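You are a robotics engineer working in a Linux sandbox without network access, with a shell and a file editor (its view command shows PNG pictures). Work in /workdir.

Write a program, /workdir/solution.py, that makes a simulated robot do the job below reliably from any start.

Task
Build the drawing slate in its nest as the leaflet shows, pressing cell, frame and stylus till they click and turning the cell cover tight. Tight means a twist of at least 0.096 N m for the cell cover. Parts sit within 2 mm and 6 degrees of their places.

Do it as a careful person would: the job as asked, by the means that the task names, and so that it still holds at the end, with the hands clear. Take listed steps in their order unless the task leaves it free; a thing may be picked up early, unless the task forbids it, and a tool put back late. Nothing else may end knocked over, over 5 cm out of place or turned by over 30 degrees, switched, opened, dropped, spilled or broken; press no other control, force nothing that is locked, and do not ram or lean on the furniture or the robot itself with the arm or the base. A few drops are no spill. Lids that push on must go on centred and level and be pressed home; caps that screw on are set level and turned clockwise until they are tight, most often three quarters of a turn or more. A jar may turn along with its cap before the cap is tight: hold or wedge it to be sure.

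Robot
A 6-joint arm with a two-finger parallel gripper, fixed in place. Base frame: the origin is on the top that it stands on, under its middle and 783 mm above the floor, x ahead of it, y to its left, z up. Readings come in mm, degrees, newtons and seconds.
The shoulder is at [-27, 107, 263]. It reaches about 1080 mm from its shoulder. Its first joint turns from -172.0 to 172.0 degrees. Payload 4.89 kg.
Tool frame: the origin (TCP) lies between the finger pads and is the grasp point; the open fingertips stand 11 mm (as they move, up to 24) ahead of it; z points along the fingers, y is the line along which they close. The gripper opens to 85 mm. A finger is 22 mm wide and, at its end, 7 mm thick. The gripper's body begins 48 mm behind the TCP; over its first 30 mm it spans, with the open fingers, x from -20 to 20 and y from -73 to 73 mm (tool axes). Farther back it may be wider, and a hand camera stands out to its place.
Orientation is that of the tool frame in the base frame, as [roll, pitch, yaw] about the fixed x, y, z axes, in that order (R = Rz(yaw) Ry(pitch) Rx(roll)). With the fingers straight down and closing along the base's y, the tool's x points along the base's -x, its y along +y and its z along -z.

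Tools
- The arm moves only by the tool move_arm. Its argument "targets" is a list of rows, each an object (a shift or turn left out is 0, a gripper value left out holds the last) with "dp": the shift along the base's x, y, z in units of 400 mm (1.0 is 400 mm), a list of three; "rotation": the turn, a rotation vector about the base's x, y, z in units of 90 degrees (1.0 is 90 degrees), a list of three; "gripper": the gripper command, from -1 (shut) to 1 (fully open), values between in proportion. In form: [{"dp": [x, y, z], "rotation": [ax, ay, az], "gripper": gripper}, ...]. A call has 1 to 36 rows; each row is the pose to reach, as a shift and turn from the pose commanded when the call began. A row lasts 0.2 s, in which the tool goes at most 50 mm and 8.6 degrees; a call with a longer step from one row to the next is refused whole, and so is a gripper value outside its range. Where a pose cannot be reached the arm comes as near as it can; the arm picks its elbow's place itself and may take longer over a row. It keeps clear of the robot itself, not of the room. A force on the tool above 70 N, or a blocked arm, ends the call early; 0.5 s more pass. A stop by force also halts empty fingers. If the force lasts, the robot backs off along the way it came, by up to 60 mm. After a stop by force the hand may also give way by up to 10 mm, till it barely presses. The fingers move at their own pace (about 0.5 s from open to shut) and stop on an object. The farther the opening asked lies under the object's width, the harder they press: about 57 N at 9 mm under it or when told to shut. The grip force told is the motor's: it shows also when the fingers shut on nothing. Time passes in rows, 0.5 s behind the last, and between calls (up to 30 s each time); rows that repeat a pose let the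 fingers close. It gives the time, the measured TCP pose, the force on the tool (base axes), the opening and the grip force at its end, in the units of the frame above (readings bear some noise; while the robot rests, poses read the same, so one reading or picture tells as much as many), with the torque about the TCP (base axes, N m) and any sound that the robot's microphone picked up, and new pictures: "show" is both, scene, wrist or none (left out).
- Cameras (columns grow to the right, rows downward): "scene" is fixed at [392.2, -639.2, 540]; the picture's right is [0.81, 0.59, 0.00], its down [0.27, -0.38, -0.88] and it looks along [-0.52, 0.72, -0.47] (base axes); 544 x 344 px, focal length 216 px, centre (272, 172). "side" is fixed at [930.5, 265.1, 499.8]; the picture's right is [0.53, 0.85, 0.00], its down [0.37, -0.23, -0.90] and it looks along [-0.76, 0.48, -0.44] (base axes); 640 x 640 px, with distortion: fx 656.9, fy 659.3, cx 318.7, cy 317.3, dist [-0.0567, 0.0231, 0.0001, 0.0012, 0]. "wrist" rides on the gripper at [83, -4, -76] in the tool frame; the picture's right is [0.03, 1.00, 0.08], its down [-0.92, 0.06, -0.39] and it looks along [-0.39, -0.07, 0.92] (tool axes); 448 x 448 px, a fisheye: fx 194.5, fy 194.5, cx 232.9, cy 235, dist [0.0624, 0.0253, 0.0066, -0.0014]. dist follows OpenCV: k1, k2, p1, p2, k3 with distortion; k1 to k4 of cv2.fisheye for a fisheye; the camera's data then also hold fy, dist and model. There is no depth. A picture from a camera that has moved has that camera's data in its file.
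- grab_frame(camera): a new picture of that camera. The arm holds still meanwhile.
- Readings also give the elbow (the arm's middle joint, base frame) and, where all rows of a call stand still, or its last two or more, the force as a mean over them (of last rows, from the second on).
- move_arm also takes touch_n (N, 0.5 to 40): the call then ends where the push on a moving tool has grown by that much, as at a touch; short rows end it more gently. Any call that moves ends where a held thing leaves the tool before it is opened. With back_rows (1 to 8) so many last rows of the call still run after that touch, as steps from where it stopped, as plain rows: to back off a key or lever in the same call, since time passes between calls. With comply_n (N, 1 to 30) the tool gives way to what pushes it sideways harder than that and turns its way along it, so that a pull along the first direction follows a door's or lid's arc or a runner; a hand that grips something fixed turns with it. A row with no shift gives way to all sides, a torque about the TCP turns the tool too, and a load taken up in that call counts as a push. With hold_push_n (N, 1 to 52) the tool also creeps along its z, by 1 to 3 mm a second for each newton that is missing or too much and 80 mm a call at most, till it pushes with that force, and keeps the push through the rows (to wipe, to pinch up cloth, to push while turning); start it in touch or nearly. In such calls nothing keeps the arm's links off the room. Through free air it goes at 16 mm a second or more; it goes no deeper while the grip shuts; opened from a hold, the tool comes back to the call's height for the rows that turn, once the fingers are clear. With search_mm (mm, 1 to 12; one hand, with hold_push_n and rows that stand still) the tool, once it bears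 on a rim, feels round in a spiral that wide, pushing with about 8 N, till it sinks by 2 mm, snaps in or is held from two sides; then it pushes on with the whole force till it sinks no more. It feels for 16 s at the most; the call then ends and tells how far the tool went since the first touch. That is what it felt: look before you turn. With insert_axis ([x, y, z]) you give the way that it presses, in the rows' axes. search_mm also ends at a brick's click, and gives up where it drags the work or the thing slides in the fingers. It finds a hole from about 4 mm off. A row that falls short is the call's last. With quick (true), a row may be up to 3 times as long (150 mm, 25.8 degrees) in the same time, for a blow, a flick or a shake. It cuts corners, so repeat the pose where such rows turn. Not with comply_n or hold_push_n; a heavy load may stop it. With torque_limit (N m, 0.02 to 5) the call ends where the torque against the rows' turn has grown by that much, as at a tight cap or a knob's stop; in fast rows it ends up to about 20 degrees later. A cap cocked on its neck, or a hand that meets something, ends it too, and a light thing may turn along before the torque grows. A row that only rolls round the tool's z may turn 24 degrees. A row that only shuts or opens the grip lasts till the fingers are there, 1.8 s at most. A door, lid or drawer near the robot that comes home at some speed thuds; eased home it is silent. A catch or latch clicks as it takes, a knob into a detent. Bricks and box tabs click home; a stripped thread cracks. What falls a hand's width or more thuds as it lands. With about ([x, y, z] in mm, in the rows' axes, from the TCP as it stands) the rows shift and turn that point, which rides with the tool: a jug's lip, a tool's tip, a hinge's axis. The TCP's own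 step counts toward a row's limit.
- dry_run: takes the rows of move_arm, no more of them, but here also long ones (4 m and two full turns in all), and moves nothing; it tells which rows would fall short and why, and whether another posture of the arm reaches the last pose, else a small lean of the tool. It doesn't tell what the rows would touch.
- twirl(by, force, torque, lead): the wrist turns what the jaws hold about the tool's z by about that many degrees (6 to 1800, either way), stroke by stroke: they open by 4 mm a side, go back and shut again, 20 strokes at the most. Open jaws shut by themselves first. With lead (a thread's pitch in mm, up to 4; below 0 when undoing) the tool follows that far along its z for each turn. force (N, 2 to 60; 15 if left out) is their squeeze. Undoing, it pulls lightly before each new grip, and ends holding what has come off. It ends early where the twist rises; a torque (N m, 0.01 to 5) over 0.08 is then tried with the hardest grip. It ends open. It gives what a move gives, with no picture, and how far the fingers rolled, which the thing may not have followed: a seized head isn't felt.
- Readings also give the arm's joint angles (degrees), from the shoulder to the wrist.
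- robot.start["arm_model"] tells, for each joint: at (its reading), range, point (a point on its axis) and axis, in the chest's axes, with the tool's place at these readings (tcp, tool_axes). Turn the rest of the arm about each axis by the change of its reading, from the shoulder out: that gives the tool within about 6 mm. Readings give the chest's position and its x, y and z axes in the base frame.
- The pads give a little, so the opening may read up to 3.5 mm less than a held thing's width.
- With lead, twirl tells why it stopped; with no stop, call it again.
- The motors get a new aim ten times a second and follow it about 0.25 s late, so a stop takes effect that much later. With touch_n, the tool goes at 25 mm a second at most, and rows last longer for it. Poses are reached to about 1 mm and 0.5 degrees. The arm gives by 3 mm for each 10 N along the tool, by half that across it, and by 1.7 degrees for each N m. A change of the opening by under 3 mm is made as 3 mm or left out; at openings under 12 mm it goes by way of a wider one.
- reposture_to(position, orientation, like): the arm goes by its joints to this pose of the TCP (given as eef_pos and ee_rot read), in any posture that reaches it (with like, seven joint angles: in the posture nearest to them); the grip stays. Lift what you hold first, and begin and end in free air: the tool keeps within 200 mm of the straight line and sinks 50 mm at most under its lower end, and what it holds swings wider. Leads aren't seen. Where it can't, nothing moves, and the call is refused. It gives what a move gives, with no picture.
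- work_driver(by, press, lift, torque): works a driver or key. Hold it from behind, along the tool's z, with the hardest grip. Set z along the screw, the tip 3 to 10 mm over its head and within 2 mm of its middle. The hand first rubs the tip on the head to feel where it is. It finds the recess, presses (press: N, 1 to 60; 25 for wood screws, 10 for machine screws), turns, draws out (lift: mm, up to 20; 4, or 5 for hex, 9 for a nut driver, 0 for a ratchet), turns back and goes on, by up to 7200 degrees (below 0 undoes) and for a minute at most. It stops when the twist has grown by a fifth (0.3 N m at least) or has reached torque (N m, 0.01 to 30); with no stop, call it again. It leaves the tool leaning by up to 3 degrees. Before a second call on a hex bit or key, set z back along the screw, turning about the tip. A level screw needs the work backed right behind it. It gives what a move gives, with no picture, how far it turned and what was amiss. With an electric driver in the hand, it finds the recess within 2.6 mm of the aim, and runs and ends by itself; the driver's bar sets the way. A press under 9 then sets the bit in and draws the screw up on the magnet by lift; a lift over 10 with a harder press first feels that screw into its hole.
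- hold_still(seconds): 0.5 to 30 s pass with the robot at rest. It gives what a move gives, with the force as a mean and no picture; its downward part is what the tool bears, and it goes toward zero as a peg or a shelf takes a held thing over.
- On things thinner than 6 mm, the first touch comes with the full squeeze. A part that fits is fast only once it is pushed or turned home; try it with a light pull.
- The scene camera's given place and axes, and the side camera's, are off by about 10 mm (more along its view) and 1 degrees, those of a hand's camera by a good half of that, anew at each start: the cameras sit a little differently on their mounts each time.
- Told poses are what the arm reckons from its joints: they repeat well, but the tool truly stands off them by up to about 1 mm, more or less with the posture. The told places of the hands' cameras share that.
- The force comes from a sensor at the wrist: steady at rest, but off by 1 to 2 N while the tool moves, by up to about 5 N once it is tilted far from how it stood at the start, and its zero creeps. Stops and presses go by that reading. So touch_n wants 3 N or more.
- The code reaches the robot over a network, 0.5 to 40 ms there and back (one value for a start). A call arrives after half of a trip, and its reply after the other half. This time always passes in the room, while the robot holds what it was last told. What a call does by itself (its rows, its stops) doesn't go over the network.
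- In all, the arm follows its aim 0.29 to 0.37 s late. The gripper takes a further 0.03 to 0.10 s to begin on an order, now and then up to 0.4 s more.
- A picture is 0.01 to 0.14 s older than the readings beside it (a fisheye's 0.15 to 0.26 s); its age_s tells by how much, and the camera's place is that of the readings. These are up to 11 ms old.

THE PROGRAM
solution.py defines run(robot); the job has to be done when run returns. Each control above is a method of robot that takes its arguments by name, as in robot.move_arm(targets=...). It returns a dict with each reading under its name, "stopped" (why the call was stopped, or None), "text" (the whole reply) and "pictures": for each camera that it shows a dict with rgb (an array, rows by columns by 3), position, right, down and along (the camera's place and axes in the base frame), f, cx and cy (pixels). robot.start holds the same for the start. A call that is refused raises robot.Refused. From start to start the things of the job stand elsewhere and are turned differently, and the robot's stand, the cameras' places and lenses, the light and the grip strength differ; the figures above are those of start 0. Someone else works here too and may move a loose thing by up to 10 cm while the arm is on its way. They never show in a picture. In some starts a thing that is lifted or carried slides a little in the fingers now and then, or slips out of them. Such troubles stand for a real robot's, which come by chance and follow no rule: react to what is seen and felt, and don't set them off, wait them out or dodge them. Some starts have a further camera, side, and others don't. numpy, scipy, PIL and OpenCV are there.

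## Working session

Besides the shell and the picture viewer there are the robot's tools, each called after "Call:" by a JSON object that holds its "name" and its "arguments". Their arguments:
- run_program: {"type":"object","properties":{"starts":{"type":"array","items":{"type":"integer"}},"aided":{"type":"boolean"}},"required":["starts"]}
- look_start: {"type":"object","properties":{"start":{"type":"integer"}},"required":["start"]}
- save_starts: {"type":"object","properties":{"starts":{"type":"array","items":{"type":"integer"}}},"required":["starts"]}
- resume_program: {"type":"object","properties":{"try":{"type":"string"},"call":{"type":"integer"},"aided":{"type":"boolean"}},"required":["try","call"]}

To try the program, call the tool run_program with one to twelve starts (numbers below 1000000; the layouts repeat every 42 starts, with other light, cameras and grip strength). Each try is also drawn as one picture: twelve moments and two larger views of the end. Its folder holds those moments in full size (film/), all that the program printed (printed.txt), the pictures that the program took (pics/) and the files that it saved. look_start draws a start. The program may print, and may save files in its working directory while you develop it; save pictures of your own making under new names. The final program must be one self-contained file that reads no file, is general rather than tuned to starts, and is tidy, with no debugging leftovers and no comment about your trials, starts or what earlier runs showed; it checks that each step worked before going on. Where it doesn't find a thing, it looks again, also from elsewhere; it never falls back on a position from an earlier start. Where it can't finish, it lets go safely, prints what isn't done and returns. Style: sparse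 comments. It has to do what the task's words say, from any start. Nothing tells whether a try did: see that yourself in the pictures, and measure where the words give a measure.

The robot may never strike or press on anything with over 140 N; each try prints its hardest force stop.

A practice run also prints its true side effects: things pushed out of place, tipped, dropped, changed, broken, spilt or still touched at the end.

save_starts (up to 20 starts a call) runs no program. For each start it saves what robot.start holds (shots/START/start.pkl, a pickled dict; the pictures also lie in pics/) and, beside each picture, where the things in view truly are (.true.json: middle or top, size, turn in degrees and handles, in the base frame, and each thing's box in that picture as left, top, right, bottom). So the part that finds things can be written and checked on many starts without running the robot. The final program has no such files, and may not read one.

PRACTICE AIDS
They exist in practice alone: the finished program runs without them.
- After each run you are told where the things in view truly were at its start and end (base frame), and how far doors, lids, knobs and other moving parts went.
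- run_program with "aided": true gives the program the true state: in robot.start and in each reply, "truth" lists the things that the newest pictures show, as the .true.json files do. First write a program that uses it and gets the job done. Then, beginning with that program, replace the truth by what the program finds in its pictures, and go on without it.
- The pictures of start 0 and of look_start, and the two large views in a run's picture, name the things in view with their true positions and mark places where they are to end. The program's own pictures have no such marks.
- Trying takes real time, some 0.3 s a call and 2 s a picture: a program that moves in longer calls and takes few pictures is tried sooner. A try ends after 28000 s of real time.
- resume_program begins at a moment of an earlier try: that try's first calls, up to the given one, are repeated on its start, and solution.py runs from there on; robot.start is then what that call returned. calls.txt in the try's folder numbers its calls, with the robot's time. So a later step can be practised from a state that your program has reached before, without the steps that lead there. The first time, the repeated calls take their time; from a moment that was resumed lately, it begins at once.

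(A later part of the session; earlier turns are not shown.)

```bash
cd /workdir && cat src/d2_job.py
```

```text
# ---------------------------------------------------------------- choosing a grip

@dataclass
class Move:
    """A way to take a part to a goal; hold is the tool's pose in the part's frame."""
    cost: float
    hold: Pose
    width: float
    spare: float
    goal: Pose = None


def holds(part, leans):
    asides = (0, -5, 5, -10, 10) if part.name == "slider" else (0, -6, 6) if not part.period else (0,)
    for grip, flip, lean, aside in itertools.product(part.grips, (0, 180), leans, asides):
        shift = np.clip(0.6 * lean, -8, 8) + aside
        if abs(shift) <= max(8, asides[-1]):
            R = down(grip.yaw + flip) @ turn([0, lean, 0])
            rise = max(0, 11 * abs(R[2, 0]) - 0.6)
            middle = grip.at + rise * UP + shift * down(grip.yaw + flip)[:, 0]
            spare = grip.spare - max(0, rise - shift * R[2, 0])
            yield Move(grip.cost + abs(lean) / 2 + 1.5 * abs(shift) + 2 * abs(aside) + 25 * max(0, -spare),
                       Pose(middle - R[:, 2] * tip_length(grip.width), R), grip.width, max(0, spare))


@lru_cache
def finger_points(width, play):
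    """The undersides of the fingers as they close on that width from so much farther out."""
    reach = np.arange(0.5, play + 17, 1.3)
    rise = np.interp(reach - play, (7, 7.1, 13, 17), (0, 3.5, 7, 25))
    return np.array([(x, side * (width / 2 + y), tip_length(width) - z)
                     for x in np.linspace(-11, 11, 15) for side in (-1, 1) for y, z in zip(reach, rise)])


def clutter(view, tool, width):
    """How uneven the picture is where the fingers would come down."""
    steps = []
    for side in (-1, 1):
        spots = corners(np.linspace(-12, 12, 13), side * (width / 2 + np.linspace(3, 13, 6)), [tip_length(width)])
        colours = view.sample(view.project(tool(spots))).reshape(13, 6, 3)
        steps += [np.linalg.norm(np.diff(colours, axis=axis), axis=-1).ravel() for axis in (0, 1)]
    return np.clip(np.concatenate(steps) / 30 - 0.5, 0, 1).mean()


# ---------------------------------------------------------------- the job

@dataclass
class Step:
    name: str
    carrier: str   # the part that its seat is on
    seat: tuple
    depth: float   # the height from which it enters the seat
    slack: float   # how far above the seat it may be let go
    top: float = 0  # the height at which the fingers feel it, if they do
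    clicks: bool = False


STEPS = [Step("magnet", "back", (-40, 0, FLOOR), 3, 4, 5),
         Step("magnet", "back", (4, 0, FLOOR), 3, 4, 5),
         Step("board", "back", (53, 0, 7.1), 5.6, 2.7, 4.6),
         Step("cell", "board", (0, 15.5, 1.6), 3, 5.6, 3.2, True),
         Step("slider", "back", (16, -37.8, FLOOR), 8, 3.5),
         Step("key", "board", (0, -18.2, 1.6), 4, 2.0),
         Step("screen", "back", (-18, 0, 8.9), 5, 1.8, 4),
         Step("frame", "back", (0, 0, 9.5), 11, 3.6, 6.7, True),
         Step("cover", "frame", (53, 15.5, 4.6), 4, 4.0, 13.6),
         Step("stylus", "frame", (-18, 36, 7.7), 7, 4.0, 8, True)]
TIGHT = 0.19  # N m, twice the twist that is asked for
POKES = [(0, 0), (1.2, 0), (-1.2, 0), (0, 1.1), (0, -1.1), (2.5, 0), (-2.5, 0)]


class Job:
    def __init__(self, robot):
        self.arm = Arm(robot)
        self.bench, self.taken_from, self.blocked = None, None, []
        self.todo = list(STEPS)

    def build(self):
        self.bench = Bench(self.arm)
        self.carriers = {"back": self.bench.slate}
        while self.todo:
            self.install(self.todo[0])
            self.todo.pop(0)

    def install(self, step):
        bench, trouble = self.bench, "it could not be held the right way"
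        self.arm.sounds, self.regrips, self.threaded = "", 0, False
        goal = self.carriers[step.carrier] @ Pose(np.multiply(step.seat, bench.scale))
        for _ in range(14):
            try:
                if self.bring(step, goal):
                    seen = self.finish(step, goal)
                    bench.leads[step.name].pop(0)
                    bench.seated.append(seen)
                    self.carriers[step.name] = spun(seen.pose.yaw, [*seen.pose.p[:2], goal.p[2]])
                    return
            except Trouble as error:
                LOG("TROUBLE", step.name, str(error)[:150])
                trouble = error
                self.let_go()
        raise Missing(f"the {step.name} would not go in: {trouble}")

    def bring(self, step, goal):
        """Puts the part on its seat, or else makes one move toward that; tells which."""
        seen = self.lead = self.uncovered(step.name)
        if self.on_seat(step, seen, goal):
            return True
        if seen.part.body:
            self.stand_up(seen)
            return False

        def seating(seen):
            goals = [(0, goal @ spun(yaw)) for yaw in range(0, 360, seen.part.period or 15)]
            return self.choose(seen, goals, 6 if step.name in ("magnet", "cell") else 30, max(0.0, step.slack - 1.2))
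        move = seating(seen)
        if move.cost > 30:
            stops = [(extra + 10 + 25 * self.regrips + seating(Sighting(seen.part, pose)).cost, pose) for extra, pose in self.stops(seen)]
            detour = self.choose(seen, stops)
            if detour.cost <= move.cost:
                self.regrips += 1
                self.shelve(seen, detour)
                return False
        self.pick(seen, move)
        self.insert(seen.part, move, step)
        return True

    def uncovered(self, name):
        """Finds a part, first moving away what lies on it."""
        bench = self.bench
        seen = bench.find(name)
        for other in bench.others(seen):
            if other.part.name in ("frame", "stylus") and other.distance(seen.outline, 2) < 4:
                other = bench.find(other.part.name)
                if other.distance(seen.outline, 2) < -3:
                    self.shelve(other, self.choose(other, self.clearings(other, (0, -20, 20))))
                    return bench.find(name)
        return seen

    def rest(self, yaw, ahead=0.0):
        """A bare spot on the back's floor, for changing the grip."""
        return self.bench.slate @ spun(yaw, np.multiply((-18, 24, FLOOR), self.bench.scale) + [0, ahead, 0])

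    def stops(self, seen):
        """Where a part may be set down on its way, to be taken anew, each with its cost."""
        if seen.part.size[0] < 22:
            return [(0, self.rest(yaw)) for yaw in range(0, 360, 30)]
        turns = [(10, seen.pose @ spun(yaw)) for yaw in (-25, -15, 15, 25) if seen.part.period]
        return turns + [(cost + 30, pose) for cost, pose in self.clearings(seen, (-60, -35, 35, 60))[:12]]

    def clearings(self, seen, turns):
        """Places beside the nest to set a part down, the nearer and roomier the cheaper."""
        bench, goals = self.bench, []
        for x, y, yaw in itertools.product(range(-420, -130, 12), range(-150, 90, 12), turns):
            there = Sighting(seen.part, spun(seen.pose.yaw + yaw, bench.slate([x, y, 8])))
            outline = there.outline
            room = min([other.distance(outline, 2) for other in bench.others(seen)]
                       + [there.distance(other.pose.p, 2) for other in bench.others(seen)]
                       + [-box_distance(bench.slate.inv()(outline)[:, :2] - [-300, -30], [200, 175]).max()])
            goals.append((np.linalg.norm(there.pose.p - seen.pose.p) / 10 + 3 * max(0, 20 - room), there.pose))
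        return sorted(goals, key=lambda goal: goal[0])[:40]

    def choose(self, seen, goals, most_lean=42, drop=0.0):
        """The best grip that serves both where the part lies and so far above one of the goals."""
        arm, depths = self.arm, self.bench.relief(seen)

        def cost_at(tool, width, play, spare):
            cost = arm.strain(tool, width + 4 * play, (0, 35))
            if cost == np.inf or depths(tool(arm.underside))[1] > -3:
                return np.inf
            deep = depths(tool(finger_points(width, play)))
            return cost + np.interp(deep, (0, spare, spare + 1, spare + 10), (0, 3 * spare, 40, 70)) @ (1, 0.25)
        moves = list(holds(seen.part, range(-most_lean, most_lean + 1, 6)))
        for move in moves:
            tool = seen.pose @ move.hold
            move.cost += cost_at(tool, move.width, 4, move.spare)
            if move.cost < np.inf and seen.views:
                move.cost += 40 * clutter(seen.views[0], tool, move.width)
                move.cost += 25 * sum(np.linalg.norm(q.p - tool.p) < 7 and abs(q.R[:, 1] @ tool.R[:, 1]) > 0.8 for q in self.blocked)
        best = replace(moves[0], cost=np.inf)
        for move in sorted(moves, key=lambda move: move.cost):
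            for extra, goal in goals:
                if move.cost + extra + 1 < best.cost:
                    cost = move.cost + extra + cost_at(goal.shifted(drop * UP) @ move.hold, move.width, 2.5, 0.6)
                    if cost < best.cost:
                        best = replace(move, cost=cost, goal=goal)
        return best

    def pick(self, seen, move):
        """Takes a part, and corrects the move's hold to how it truly sits in the fingers."""
        arm, part, pose = self.arm, seen.part, seen.pose
        if not move.goal:
            raise Missing(f"the {part.name} is out of reach")
        LOG("choose", move.cost, move.width, move.hold.p, "lean", 180 - move.hold.tilt, "yaw", wrap((move.goal @ move.hold).yaw + 180 - self.bench.slate.yaw))
        lowest = move.hold(corners((-11, 11), [0], [tip_length(move.width)]))[:, 2].min()
        above, up = part.size[2] - lowest + 5, pose.R[:, 2]
        arm.travel((pose @ move.hold).shifted((above + 6) * up), self.bench.level, move.width + 16)
        views = seen.views + [arm.look()]
        pose, match = refine(views, part.shape, pose, (1, 1, pose.tilt > 1, 2))
        pose = levelled(part, pose)
        LOG("pre", pose.p - seen.pose.p, match, sight=Sighting(part, pose, views))
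        if match[-1] < 0.2:
            raise Trouble(f"the {part.name} is no longer there")
        tool = pose @ move.hold
        arm.settle(tool.shifted(above * up), move.width + 8)
        if arm.sink(tool, up):
            LOG("touched", (arm.pose.p - tool.p) @ up)
            if (arm.pose.p - tool.p) @ up > move.spare + 1.8:
                self.blocked.append(tool)
                raise Trouble(f"something is in the way beside the {part.name}")
            arm.push(1.5)
            arm.shift((0.5 + tip_length(move.width) - tip_length(arm.gap)) * up)
        arm.jaws(move.width - 4)
        off = tool.inv()(arm.pose.p) * [1, 0, 1]
        LOG("grip", off, arm.gap - move.width, arm.reply["grasp_force"], shot=1)
        if abs(arm.gap - move.width) > 2.5:
            self.blocked.append(tool)
            raise Trouble(f"the {part.name} was not gripped")
        move.hold, self.taken_from = move.hold @ Pose(off), arm.pose
        body = corners((-0.5, 0, 0.5), (-0.5, 0, 0.5), [0.5]) * part.size
        arm.load = np.c_[move.hold.inv()(body), np.zeros(len(body))]
        self.lead = seen
        arm.through([arm.aim.shifted(12 * up)], step=5)

    def insert(self, part, move, step):
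        """Lowers the held part into its seat, feeling about for it if need be, and lets go."""
        arm, tool = self.arm, move.goal @ move.hold
        above = step.depth + 6
        arm.travel(tool.shifted((above + 5) * UP), self.bench.level + (15 if part.name == "frame" else 0))
        LOG("carried", arm.gap - move.width, shot=1)

        def poke(x, y):
            arm.settle(tool.shifted(tool.R @ [x, y, 0] * [1, 1, 0] + above * UP))
            slid = sag(arm.look(), part, arm.pose @ move.hold.inv())
            arm.feel(above + 3, 1.0)
            LOG("poke", x, y, tool.inv()(arm.pose.p), "slid", slid)
            return arm.pose.p[2] - tool.p[2] - slid
        heights = []
        for x, y in POKES:
            heights.append(poke(x, y))
            if heights[-1] < step.slack or np.ptp(heights) > 1.3:
                break
        if heights[-1] > step.slack and heights[-1] > max(heights) - 1.3:
            poke(*POKES[np.argmin(heights + 0.15 * np.arange(len(heights)))])
        self.release(move)

    def release(self, move):
        arm = self.arm
        arm.jaws(move.width + 5)
        self.lead.pose, self.taken_from, arm.load = move.goal, None, arm.load[:0]
        arm.through([arm.aim.shifted(16 * UP)], step=5)

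    def shelve(self, seen, move):
        """Sets a part down for the while."""
        self.pick(seen, move)
        self.arm.travel((move.goal @ move.hold).shifted(12 * UP), self.bench.level + 15)
        self.arm.feel(32, 1.5)
        LOG("shelved", self.arm.pose.p - (move.goal @ move.hold).p, shot=1)
        self.release(move)

    def stand_up(self, seen):
        """Lays a fallen key or slider on the bare spot with its top to the front, or tips it upright from there."""
        bench, part, pose = self.bench, seen.part, seen.pose
        resting = np.linalg.norm(pose.p - self.rest(0).p) < 6
        views = seen.views
        if resting:
            views = [bench.look_at(pose.p, 36, yaws=[yaw]) for yaw in range(-100, 101, 20)]
        votes = [chamfer_vote(view, part, refine([view], part.shape, pose, (1, 0, 0, 2))[0]) for view in views]
        LOG("votes", np.array(votes), sight=Sighting(part, pose, views))
        if sum(votes) < 0:
            pose = seen.pose = pose @ spun(180)
        body = pose @ part.body
        way = heading(body.R[:, 2])
        if not resting or abs(wrap(way - bench.slate.yaw + 90)) > 25:
            goals = [(abs(yaw) / 2, self.rest(yaw - 90 + pose.yaw - way)) for yaw in (0, -15, 15, -60, 60, -120, 120, 180)]
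            return self.shelve(seen, self.choose(seen, goals))
        length, width = bench.parts[part.name].size[2], abs(np.cross(UP, part.body.R[:, 2])) @ part.size
        R = down(way) @ turn([0, 55, 0])
        corner = pose.p + (min(12.3, 0.83 * length) - length / 2) * body.R[:, 2] + 0.3 * UP
        tool = Pose(corner + R @ [11, 0, -tip_length(width)], R)
        upright = down(bench.slate.yaw + 90) @ turn([0, -35, 0]) @ R.T @ body.R
        goal = Pose(self.rest(0, 6).p, upright) @ part.body.inv()
        self.shelve(seen, Move(0, pose.inv() @ tool, width, 1.5, goal))

    def finish(self, step, goal):
        """Checks by eye that the part is on its seat, drives it home, and checks by touch that it is down."""
        seen = self.check(step, goal)
        if not seen:
            raise Trouble(f"the {step.name} is off its seat")
        home = Pose([*seen.pose.p[:2], goal.p[2]], goal.R)
        if step.name == "cover":
            self.tighten(home.p, seen.pose.yaw)
        if step.top:
            self.press(step, home)
        if step.name in ("board", "frame"):
            seen = self.check(step, goal) or seen
        return seen

    def on_seat(self, step, seen, goal):
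        """Whether a part lies on its seat, as far as the eye can tell; what has caught there is not to be pulled off."""
        off, period = goal.inv() @ seen.pose, seen.part.period
        LOG("CHECK", step.name, off.p, off.yaw, off.tilt) if np.linalg.norm(off.p) < 20 else 0
        if self.threaded or step.clicks and "snap" in self.arm.sounds:
            return np.linalg.norm(off.p[:2]) < 5
        askew = seen.part.body or off.tilt > 11 or period and abs(wrap(off.yaw, period)) > 5.5
        return not askew and np.linalg.norm(off.p[:2]) < 2.6 and -3.5 < off.p[2] < (step.depth + 1.5 if step.top else 2.3)

    def check(self, step, goal):
        seen = self.bench.inspect(self.bench.parts[step.name].seated(), goal.p)
        return seen if seen and self.on_seat(step, seen, goal) else None

    def press(self, step, goal):
        arm, k = self.arm, self.bench.scale
        gap, x, y = np.multiply({"frame": (64, -6, 0), "board": (0, 0, -18.2)}.get(step.name, (0, 0, 0)), k)
        top = goal([x, y, step.top * k])
        tools = [Pose(top + (tip_length(gap) + 8) * UP, down(goal.yaw + yaw)) for yaw in range(0, 360, 180 if gap else 5)]
        arm.travel(min(tools, key=lambda q: (arm.strain(q, gap, (-8, 16)), -arm.clearance(q, gap))), self.bench.level, gap)
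        arm.feel(11)
        arm.push(3)
        LOG("press", step.name, arm.tip - top[2])
        if step.name == "magnet" and arm.tip > top[2] + 1.1:
            arm.push(9, search_mm=2.5)
        for force in (8, 14, 20, 27, 34, 42, 50) if step.clicks else ():
            if "snap" not in arm.sounds:
                arm.push(force, **({"search_mm": 2.5} if (step.name, force) == ("cell", 34) else {}))
                LOG("push", force, arm.tip - top[2], arm.sounds)
        arm.push(3)
        height = arm.tip - top[2]
        LOG("HEIGHT", step.name, height, arm.sounds)
        arm.shift(12 * UP)
        if abs(height) > 1.2 or step.clicks and "snap" not in arm.sounds and height > 0.6:
            raise Trouble(f"the {step.name} is not down on its seat")

    def arc(self, axis):
        """The poses of a clockwise stroke about the cover, leaning as far as the leaflet makes it needful."""
        arm, arcs = self.arm, []
        for lean in (0, -3, -6, -9, -12, -16, 5):
            R = down(arm.bearing(axis)) @ turn([0, lean, 0])
            hold = Pose((6.8 * self.bench.scale + 10 * abs(R[2, 0])) * UP - R[:, 2] * tip_length(15), R)
            poses = [spun(yaw, axis) @ hold for yaw in range(150, -151, -3)]
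            for allowed, run in itertools.groupby(poses, lambda q: arm.allows(q, 30, (0, 12))):
                run = list(run)
                spare = max(0, len(run) - 63) // 2
                arcs.append((allowed * min(len(run), 45) - abs(lean) / 2, run[spare:spare + 63]))
        return max(arcs, key=lambda arc: arc[0])[1]

    def tighten(self, axis, fin):
        """Turns the cover by the faces or the ends of its fin, stroke by stroke, till it is tight."""
        arm, arc = self.arm, self.arc(axis)
        for count in range(12):
            stroke = list(itertools.dropwhile(lambda q: abs(wrap(q.yaw - fin, 90)) > 1.6, arc))
            if len(stroke) < 3:
                raise Missing("there is no room to turn the cover")
            width = self.bench.scale * (4.7 if abs(wrap(stroke[0].yaw - fin, 180)) < 45 else 25)
            arm.travel(stroke[0].shifted(12 * UP), -np.inf if count else self.bench.level, width + 9)
            arm.settle(arm.aim)
            if arm.feel(min(12, 10.5 + count / 2), 1.5) and arm.pose.p[2] > stroke[0].p[2] + 4:
                raise Trouble("the fingers did not get round the cover's fin")
            zero = arm.reply["moment"][2]
            arm.jaws(width - 7)
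            LOG("stroke", len(stroke), 180 - stroke[0].tilt, width, arm.gap - width, arm.reply["ft_force"], arm.reply["moment"][2] * 10, zero * 10)
            stopped, twist = arm.push(4, stroke[:1] * 3 + stroke[1:], torque_limit=0.12), 0.0
            at = np.argmin([abs(wrap(q.yaw - arm.pose.yaw)) for q in stroke])
            for q in stroke[at + 1:] if stopped else ():
                if twist < TIGHT:
                    arm.follow([Pose([*q.p[:2], arm.aim.p[2]], q.R)] * 3)
                    twist = arm.reply["moment"][2] - zero
                    LOG("twist", twist * 10)
            LOG("turned", wrap(stroke[0].yaw - arm.pose.yaw), arm.tip - axis[2], arm.reply["moment"][2] * 10, arm.sounds, str(stopped)[:60])
            fin += arm.pose.yaw - stroke[0].yaw
            self.threaded = True
            arm.follow([arm.pose] * 2)
            arm.jaws(width + 9)
            arm.shift((stroke[0].p[2] + 12 - arm.aim.p[2]) * UP, 5)
            if twist >= TIGHT:
                return
        raise Trouble("the cover's thread did not take")

    def let_go(self):
        """Puts back what is held, opens the fingers and lifts them clear."""
        arm = self.arm
        if self.taken_from:
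            if "left the tool" in arm.reply["text"] or arm.reply["grasp_force"] < 3:
                self.lead.pose = Pose([*arm.pose.p[:2], self.bench.slate.p[2]])
            else:
                with suppress(Trouble):
                    arm.travel(self.taken_from.shifted(8 * UP), self.bench.level)
                arm.feel(arm.tip - self.bench.slate.p[2] + 10, 1.5)
        self.taken_from, arm.load = None, arm.load[:0]
        arm.jaws(arm.gap + 6)
        if self.bench:
            arm.shift(max(0.0, self.bench.level - arm.pose.p[2]) * UP, 8)

    def withdraw(self):
        self.let_go()
        if self.bench:
            with suppress(Trouble):
                self.bench.look_at(self.bench.slate([-60, -20, 0]), 140)


def run(robot):
    job = Job(robot)
    try:
        job.build()
    except (Trouble, Missing, robot.Refused) as error:
        print(f"Stopped: {error}. Not done: {', '.join(step.name for step in job.todo)}.")
    job.withdraw()
```

```bash
cd /workdir && cat src/c_arm.py src/d1_bench.py
```

```text
# ---------------------------------------------------------------- arm

class Arm:
    """Moves the tool, keeping track of the commanded pose that the rows refer to."""

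    def __init__(self, robot):
        self.robot, self.reply = robot, robot.start
        self.aim = self.pose
        self.mount, self.balance = Pose(), 1.0
        self.room = lambda points: np.full(len(points), np.inf)
        self.exits = lambda point: []
        model = robot.start["arm_model"]
        point, axis = np.array(model["point"], float), np.array(model["axis"], float)
        self.shoulder = point[0] + robot.start["chest position"]
        self.offset = (point[6] - point[0]) @ axis[1]
        self.span = sum(np.linalg.norm(np.cross(point[b] - point[a], axis[1])) for a, b in ((1, 3), (3, 4)))
        self.wrist = abs((point[6] - point[4]) @ axis[5])
        self.hand = abs((model["tcp"] - point[5]) @ axis[6])
        camera = robot.start["pictures"]["wrist"]
        self.eye = self.pose.inv()(camera["position"])
        housing = self.pose.inv()(camera["position"] - 14 * np.array(camera["along"]))
        self.balls = np.array([[0, 0, z, 39] for z in range(-100, -290, -20)] + [[*housing, 28], [50, 0, -105, 18]]
                              + [[-50, y, z, 11] for y in (-7, 7) for z in (-85, -97, -108)]
                              + [[0, y, -62, 24] for y in (-15, 15)], float)
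        lens = corners(range(-21, 22, 3), range(-21, 22, 3), [2]) @ [camera[axis] for axis in ("right", "down", "along")]
        self.underside = np.r_[self.pose.inv()(camera["position"] + lens), corners(range(-60, -35, 3), range(-15, 16, 3), [-74])]
        self.load = np.zeros((0, 4))
        self.sounds = ""

    @property
    def pose(self):
        return tool_pose(self.reply)

    @property
    def gap(self):
        return self.reply["finger_gap"]

    @property
    def tip(self):
        """Height of the fingertips' lowest corner."""
        return self.pose(corners((-11, 11), [0], [tip_length(self.gap)]))[:, 2].min()

    def bearing(self, p):
        """Angle of the first joint that brings the wrist over p."""
        v = np.asarray(p) - self.shoulder
        return heading(v) - np.degrees(np.arcsin(min(1.0, self.offset / np.hypot(*v[:2]))))

    def posture(self, pose):
        """Spare reach (mm) and the last joint's angle at a pose."""
        along = pose.R[:, 2]
        centre = pose.p - self.hand * along
        out, side, _ = turn([0, 0, self.bearing(centre)]).T
        link = unit(np.cross(along, side))
        arm = centre - self.wrist * link - self.shoulder
        roll = np.degrees(np.arctan2(np.cross(pose.R[:, 0], link) @ along, -pose.R[:, 0] @ link))
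        stretch = np.hypot(arm @ out, arm[2])
        return min(self.span - stretch, stretch - 190), roll

    def clearance(self, pose, gap):
        finger = np.linspace([0, 42 + gap / 10, -62, 23], [0, gap / 2 + 3, tip_length(gap) - 7, 13], 5)
        finger[-1, 3] = 4
        balls = np.r_[self.balls, self.load, finger, finger * [1, -1, 1, 1]]
        return np.min(self.room(pose(balls[:, :3])) - balls[:, 3]) - 5

    def strain(self, pose, gap=0.0, rises=(0,)):
        """Grows as a pose, or one so far above it, nears the arm's limits or the leaflet; infinite beyond them."""
        spare, roll = self.posture(pose)
        margins = np.array([spare - 8, 168 - abs(roll), 2 * min(self.clearance(pose.shifted(rise * UP), gap) for rise in rises)])
        return np.inf if margins.min() < 0 else np.maximum(0, 20 - margins).sum() / 3 + abs(roll) / 60

    def allows(self, pose, gap=0.0, rises=(0,)):
        return self.strain(pose, gap, rises) < np.inf

    def line(self, a, b, step=45.0, spin=8.0):
        """Poses from a to b, rolling the way that the last joint's range permits."""
        def split(pose):
            lean = swing(-UP, pose.R[:, 2])
            roll = wrap(heading(-turn(-lean) @ pose.R[:, 0]) - self.bearing(pose.p))
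            return np.r_[pose.p, lean, roll + self.bearing(pose.p)]
        a, b = split(a), split(b)
        count = max(1, int(np.ceil(max(np.linalg.norm((b - a)[:3]) / step, np.linalg.norm((b - a)[3:]) * 1.1 / spin))))
        return [Pose(x[:3], turn(x[3:6]) @ down(x[6])) for x in np.linspace(a, b, count + 1)[1:]]

    def follow(self, poses, gap=None, **options):
        """Runs the poses as rows; tells why the arm stopped early, if it did."""
        for first in range(0, len(poses), 36):
            part = poses[first:first + 36]
            rows = [{"dp": ((q.p - self.aim.p) / 400).tolist(),
                     "rotation": (turn_of(q.R @ self.aim.R.T) / 90).tolist()} for q in part]
            if gap is not None:
                rows = [dict(row, gripper=float(np.clip(gap / 42.5 - 1, -1, 1))) for row in rows]
            self.reply = self.robot.move_arm(targets=rows, **options)
            self.sounds += str(self.reply.get("heard", ""))
            short = [line for line in self.reply["text"].splitlines() if "out of reach" in line]
            stopped = self.reply["stopped"] or " ".join(short)
            self.aim = self.pose if stopped else part[-1]
            if stopped:
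                return stopped
        return ""

    def through(self, poses, gap=None, step=45.0):
        """Moves through free air."""
        rows = [q for a, b in zip([self.aim] + poses, poses) for q in self.line(a, b, step)]
        stopped = self.follow(rows + rows[-1:] * 2, gap)
        if np.linalg.norm(self.pose.p - self.aim.p) > 1.3 or np.linalg.norm(turn_of(self.pose.R @ self.aim.R.T)) > 1:
            self.aim = self.pose
        if stopped:
            raise Trouble(stopped)

    def travel(self, goal, level, gap=None):
        """Goes up to the level, over to the goal round the leaflet, and down."""
        start, end = (q.shifted(UP * max(0.0, level - q.p[2])) for q in (self.aim, goal))
        narrow, wide = sorted((self.gap, self.gap if gap is None else gap))
        if wide > narrow + 2 and start.p[2] > self.aim.p[2] + 1:
            self.through([start])

        def margin(route, gap=narrow):
            rows = [q for a, b in zip(route, route[1:]) for q in self.line(a, b, 15, 10)]
            return min(0.0, *(min(self.clearance(q, gap), self.posture(q)[0] - 4) for q in rows))
        if margin([start, end, goal], wide) == 0:
            return self.through([start, end, goal], gap)
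        ways = [(start.p, end.p), (start.p, start.p), (end.p, end.p)]
        ways += itertools.product([start.p] + self.exits(start.p), [end.p] + self.exits(end.p))
        route = max(([start, Pose(a, start.R), Pose(b, end.R), end] for a, b in ways), key=margin)
        if margin(route + [goal]) < margin([start, start]) - 6:
            raise Trouble("there is no way for the arm")
        self.through(route, gap if gap == narrow else None)
        self.through([end, end, goal], gap)

    def settle(self, goal, gap=None):
        """Comes to a pose closely; the joints ignore tiny steps, so each try starts from a little way off."""
        for count, angle in enumerate((90, 270, 45, 225, 135, 315, 0, 180)):
            aside = goal.shifted(turn([0, 0, self.bearing(goal.p) + angle]) @ [2, 0, 3])
            self.through([aside, aside, goal], gap, 20)
            if np.linalg.norm((goal.p - self.pose.p)[:2]) < 0.3 + 0.05 * count:
                break

    def shift(self, by, step=20.0, **options):
        return self.follow(self.line(self.aim, self.aim.shifted(by), step), **options)

    def feel(self, depth, step=1.2, up=UP):
        """Sinks slowly; tells whether it met something."""
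        return bool(self.shift(-depth * up, step, touch_n=3.5))

    def sink(self, goal, up=UP):
        """Feels its way down to just the goal's height; tells whether it met something."""
        for _ in range(3):
            short = (self.pose.p - goal.p) @ up
            if short > 0.3 and self.feel(short, 1.5, up):
                return True
        return False

    def jaws(self, gap):
        self.follow([self.aim] * 3, gap)

    def push(self, force, poses=None, **options):
        """Bears down with a force; the commanded pose then lies deeper than the tool by the arm's give."""
        stopped = self.follow(poses or [self.aim] * 6, hold_push_n=force, **options)
        along = self.aim.R[:, 2]
        self.aim = self.aim.shifted(along * ((self.pose.p - self.aim.p) @ along - 0.29 * (self.reply["ft_force"] @ along)))
        return stopped

    def look(self):
        picture = self.robot.grab_frame(camera="wrist")["pictures"]["wrist"]
        return View(picture, self.pose, self.gap, self.mount, self.balance)


# ---------------------------------------------------------------- the bench and where things are on it

def box_distance(points, half):
    """Signed distance from a box about the origin."""
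    beyond = abs(points) - half
    return np.linalg.norm(np.maximum(beyond, 0), axis=-1) + np.minimum(beyond.max(-1), 0)


@dataclass
class Sighting:
    part: Part
    pose: Pose
    views: list = None

    def distance(self, points, axes=3):
        half = self.part.size / 2
        return box_distance((self.pose.inv()(points) - half * UP)[..., :axes], half[:axes]).min()

    @property
    def outline(self):
        return self.pose(self.part.shape.edges[::3, 0])


class Bench:
    """Finds the nest, the leaflet and the loose parts with the hand camera."""

    def __init__(self, arm):
        self.arm = arm
        self.leads, self.seated, self.posts, self.surveys = {}, [], [], 0
        self.slate = self.find_nest()
        arm.room, arm.exits = self.room_unseen, self.exits
        views = self.study_nest()
        self.parts = make_parts(self.scale)
        self.survey(views)

    @property
    def level(self):
        return self.slate.p[2] + 60

    def find_nest(self):
        arm = self.arm
        ahead = arm.bearing(arm.pose.p)
        for bearing in np.clip(ahead + np.array([0, 40, -40, 80, -80]), -165, 165):
            over = arm.shoulder * [1, 1, 0] + turn([0, 0, bearing]) @ [560, arm.offset, 330]
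            with suppress(Trouble):
                arm.travel(Pose(over, down(bearing) @ turn([0, -15, 0])), 330)
                slate = spot_nest(arm.look())
                if slate:
                    return slate
        raise Trouble("the nest was not found")

    def room_unseen(self, points):
        """Distance from all the space beyond the nest's far end, where the leaflet stands."""
        x, y, z = self.slate.inv()(points).T
        return np.max([95 - x, (0.5 * z - 110 - y) * 0.89, z - 285], 0)

    def exits(self, point):
        """Places to back away to from the leaflet."""
        x, y, z = self.slate.inv()(point)
        return list(self.slate([(min(x, -50), y, z), (-100, -140, z), (x - 40, min(y, -190), z)]))

    def study_nest(self):
        arm = self.arm

        def view(x, y, height, yaw):
            R = down(self.slate.yaw + yaw)
            pose = Pose(self.slate([x, y, height]) - R @ arm.eye * [1, 1, 0], R)
            arm.travel(pose.shifted(min(0, arm.clearance(pose, 85)) * self.slate.R[:, 0]), self.level + 10, 85)
            return arm.look()
        views = [view(-40, -10, 120, 0)]
        arm.balance, self.slate = white_balance(views[0]), spot_nest(views[0]) or self.slate
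        views += [view(0, 30, 60, -90), view(-60, 0, 60, 0), view(0, -30, 60, 90)]
        self.slate, k, _ = calibrate(views, self.slate)
        arm.travel(Pose(self.slate([-18 * k, 26 * k, 46]), down(self.slate.yaw)), self.level, 0)
        if not arm.feel(42, 1.8):
            raise Trouble("the slate's back was not felt where it was seen")
        arm.push(3)
        rise = arm.tip - FLOOR * k - self.slate.p[2]
        self.slate, arm.mount.p = self.slate.shifted(rise * UP), arm.mount.p + rise * views[0].told.R[2]
        views += [view(-28, 78, 42, -70), view(-45, 0, 42, 0), view(-28, -78, 42, 70)]
        self.slate, self.scale, match = calibrate(views, self.slate, level_known=True)
        if match < 0.3:
            raise Trouble("the slate's back was not made out")
        return views

    def look_at(self, point, height, above=1.0, yaws=range(-165, 166, 15)):
        """A picture with the camera above a point (1) or with the fingers above it (0), as nearly as the room allows."""
        arm, options = self.arm, []
        bearing = arm.bearing(point)
        out, side, _ = turn([0, 0, bearing]).T
        for yaw, lean, short in itertools.product(yaws, (0, 10, 20, 30), (0, 25, -40, 60, -100, 120)):
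            R = turn(-lean * side) @ down(bearing + yaw)
            over = point - short * out - R @ (above * arm.eye + (1 - above) * 30 * UP)
            pose = Pose([*over[:2], self.slate.p[2] + height], R)
            options.append((lean / 3 + abs(short) / 3 + np.linalg.norm(turn_of(R @ arm.aim.R.T)) / 60 + arm.strain(pose, 85), pose))
        for cost, pose in sorted(options, key=lambda option: option[0])[:60:12]:
            if cost < np.inf:
                with suppress(Trouble):
                    arm.travel(pose, self.level, 85)
                    return arm.look()
        raise Trouble("a place could not be looked at")

    def survey(self, nest_views=()):
        """Looks the bench over and notes where each part may be; each round looks from other places."""
        step = np.array([-45, 35, 0]) * (0, 1, -1)[self.surveys % 3]
        self.surveys += 1
        views = []
        for place in ((-10, 30), (-190, 30), (-350, 20), (-330, -140), (-130, -150), (20, -160), (170, -180)):
            with suppress(Trouble):
                views.append(self.look_at(self.slate([*place, 0] + step), 115))
        if nest_views:
            corner, _ = search([*nest_views, *views], LEAFLET, [self.slate @ spun(a, (118, -85, -8)) for a in range(-8, 9, 2)], 30, 2)
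            self.to_leaflet = (corner @ Pose(R=turn([-28, 0, 0]))).inv()
            self.arm.room = lambda points: box_distance(self.to_leaflet(points) - [230, 2, 160], [230, 5, 165])
        for name, part in self.parts.items():
            hits = [(score - np.linalg.norm((pose.p - view.pose.p)[:2]) / 2500, pose) for view in views if self.wanted(name)
                    for score, pose in spot(view, part, self.slate.p[2], self.free)]
            self.leads[name] = []
            for _, pose in sorted(hits, key=lambda hit: -hit[0]):
                if all(np.linalg.norm(pose.p - lead.pose.p) > 25 for lead in self.leads[name]):
                    self.leads[name].append(Sighting(part, pose))
            del self.leads[name][5:]

    def wanted(self, name):
        return (2 if name == "magnet" else 1) - sum(seen.part.name == name for seen in self.seated)

    def others(self, seen):
        """The other loose parts, each where it most likely lies."""
        return [lead for name, leads in self.leads.items() for lead in leads[name == seen.part.name:self.wanted(name)]]

    def free(self, part, eye, points):
        """Where a loose part may be seen: not in the leaflet's drawings, on the belt, or in what only looks like it."""
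        a, b = self.to_leaflet(eye), self.to_leaflet(points)
        crossing = a + (b - a) * a[1] / (a[1] - b[..., 1:2] + 1e-9)
        free = (a[1] * b[..., 1] > 0) | (crossing[..., 0] < 0) | (crossing[..., 2] < 0)
        for seen in self.seated:
            if seen.part.name == part.name:
                free &= np.linalg.norm((points - seen.pose.p)[..., :2], axis=-1) > 14
        eye, points = self.slate.inv()(eye), self.slate.inv()(points)
        for z in (-8, 2) if part.name in ("key", "frame") else ():
            ground = eye + (points - eye) * (z - eye[2]) / (points[..., 2:] - eye[2])
            beyond = (abs(ground[..., :2]) - self.parts["frame"].size[:2] / 2).max(-1)
            free &= (beyond < 0) | (beyond > 23)
        return free & (points[..., 1] < 150 + part.size[0] / 2) & (points[..., 1] > -290)

    def inspect(self, part, near):
        """Looks closely for a part about a point and measures it."""
        height = 45 + part.size[0] / 4
        for _ in range(2):
            top = self.look_at(near, height)
            hits = []
            for level in (near[2], *(self.slate.p[2] + np.array([6, -7]))):
                hits += [(score - np.linalg.norm((pose.p - near)[:2]) / 300, pose)
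                         for score, pose in spot(top, part, level, self.free) if score > part.fair]
            if part.name == "magnet":
                cell = self.parts["cell"]
                crosses = [pose.p for score, pose in spot(top, cell, near[2], self.free) if score > cell.fair + 0.05]
                hits = [hit for hit in hits if all(np.linalg.norm((hit[1].p - p)[:2]) > 12 for p in crosses)]
            if not hits:
                return None
            rough = max(hits, key=lambda hit: hit[0])[1]
            near, off = rough.p, np.linalg.norm((rough.p - near)[:2])
            if off < 25:
                break
        views = [top, self.look_at(near, height, above=0)]
        posture, pose, match = measure(views, part, rough)
        LOG("inspect", part.name, self.slate.inv()(pose.p), wrap(pose.yaw - self.slate.yaw), pose.tilt, match, bool(posture.body), sight=Sighting(posture, pose, views))
        return Sighting(posture, pose, views) if match.mean() > (0.5 if part.name == "cover" else 0.42) else None

    def find(self, name):
        for again in range(4):
            if again:
                self.survey()
            leads = self.leads[name]
            while leads:
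                seen = self.inspect(self.parts[name], leads.pop(0).pose.p)
                if seen:
                    leads.insert(0, seen)
                    if name in ("magnet", "cell") and self.slate.inv()(seen.pose.p)[1] < -80 and seen.pose.tilt < 3:
                        self.posts.append(seen.pose(circle(0.6 * seen.part.size[0]) @ np.eye(2, 3)))
                    return seen
        raise Missing(f"the {name} was not found")

    def trays(self, seen):
        """Points of the pale parts trays that lie round a part."""
        view, level = seen.views[0], self.slate.p[2] - 2.3
        plan = Plan(view, Pose([*seen.pose.p[:2], level]), seen.part.size[0] + 70, 0.35)
        pale = np.uint8(is_grey(plan.rgb) & (plan.rgb.min(-1) > 115) & plan.clear)
        own = cv2.convexHull(np.int32(plan.cells(view.on_level(view.project(seen.outline), level))))
        cv2.polylines(cv2.fillConvexPoly(pale, own, 0), [own], True, 0, 8)
        return plan.points[cv2.morphologyEx(pale, cv2.MORPH_OPEN, disc(3)) > 0]

    def relief(self, seen):
        """All else on the bench, as a function that tells how deep points reach into it and into a margin round it."""
        k, to_map = self.scale, (self.slate @ Pose([-560, -340, 0])).inv()
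        back = self.parts["frame"].size[:2]
        flats = [(outline * k, z * k) for outline, z in RELIEF] + [(oblong(*back + 40), -2), (oblong(*back + 10), 1.7)]
        flats = [self.slate(np.c_[outline, np.full(len(outline), z)]) for outline, z in flats] + self.posts
        for thing in self.others(seen) + self.seated:
            points = thing.part.shape.edges[:, 0]
            levels = np.round(points[:, 2])
            flats += [thing.pose(points[levels == z]) + (0 if thing.views else 6) * UP for z in np.unique(levels)]
        ground = min(-2.3, to_map(seen.outline)[:, 2].min(), to_map(seen.pose.p)[2])
        heights = np.full((1200, 1900), ground, np.float32)

        def cells(points):
            x, y, _ = np.int32(2 * to_map(points).T + 0.5)
            return np.clip(y, 0, 1199), np.clip(x, 0, 1899)
        if seen.views:
            heights[cells(self.trays(seen))] = -2.3
        for flat in sorted(map(to_map, flats), key=lambda flat: flat[:, 2].max()):
            cv2.fillConvexPoly(heights, cv2.convexHull(np.int32(np.round(2 * flat[:, :2]))), flat[:, 2].max())
        heights = np.dstack([heights, cv2.dilate(heights, disc(3))])

        def depths(points):
            slope = -2 * self.arm.room(points)[:, None] - (6, 2)
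            return np.maximum(slope, heights[cells(points)] - to_map(points)[:, 2:]).max(0)
        return depths
```

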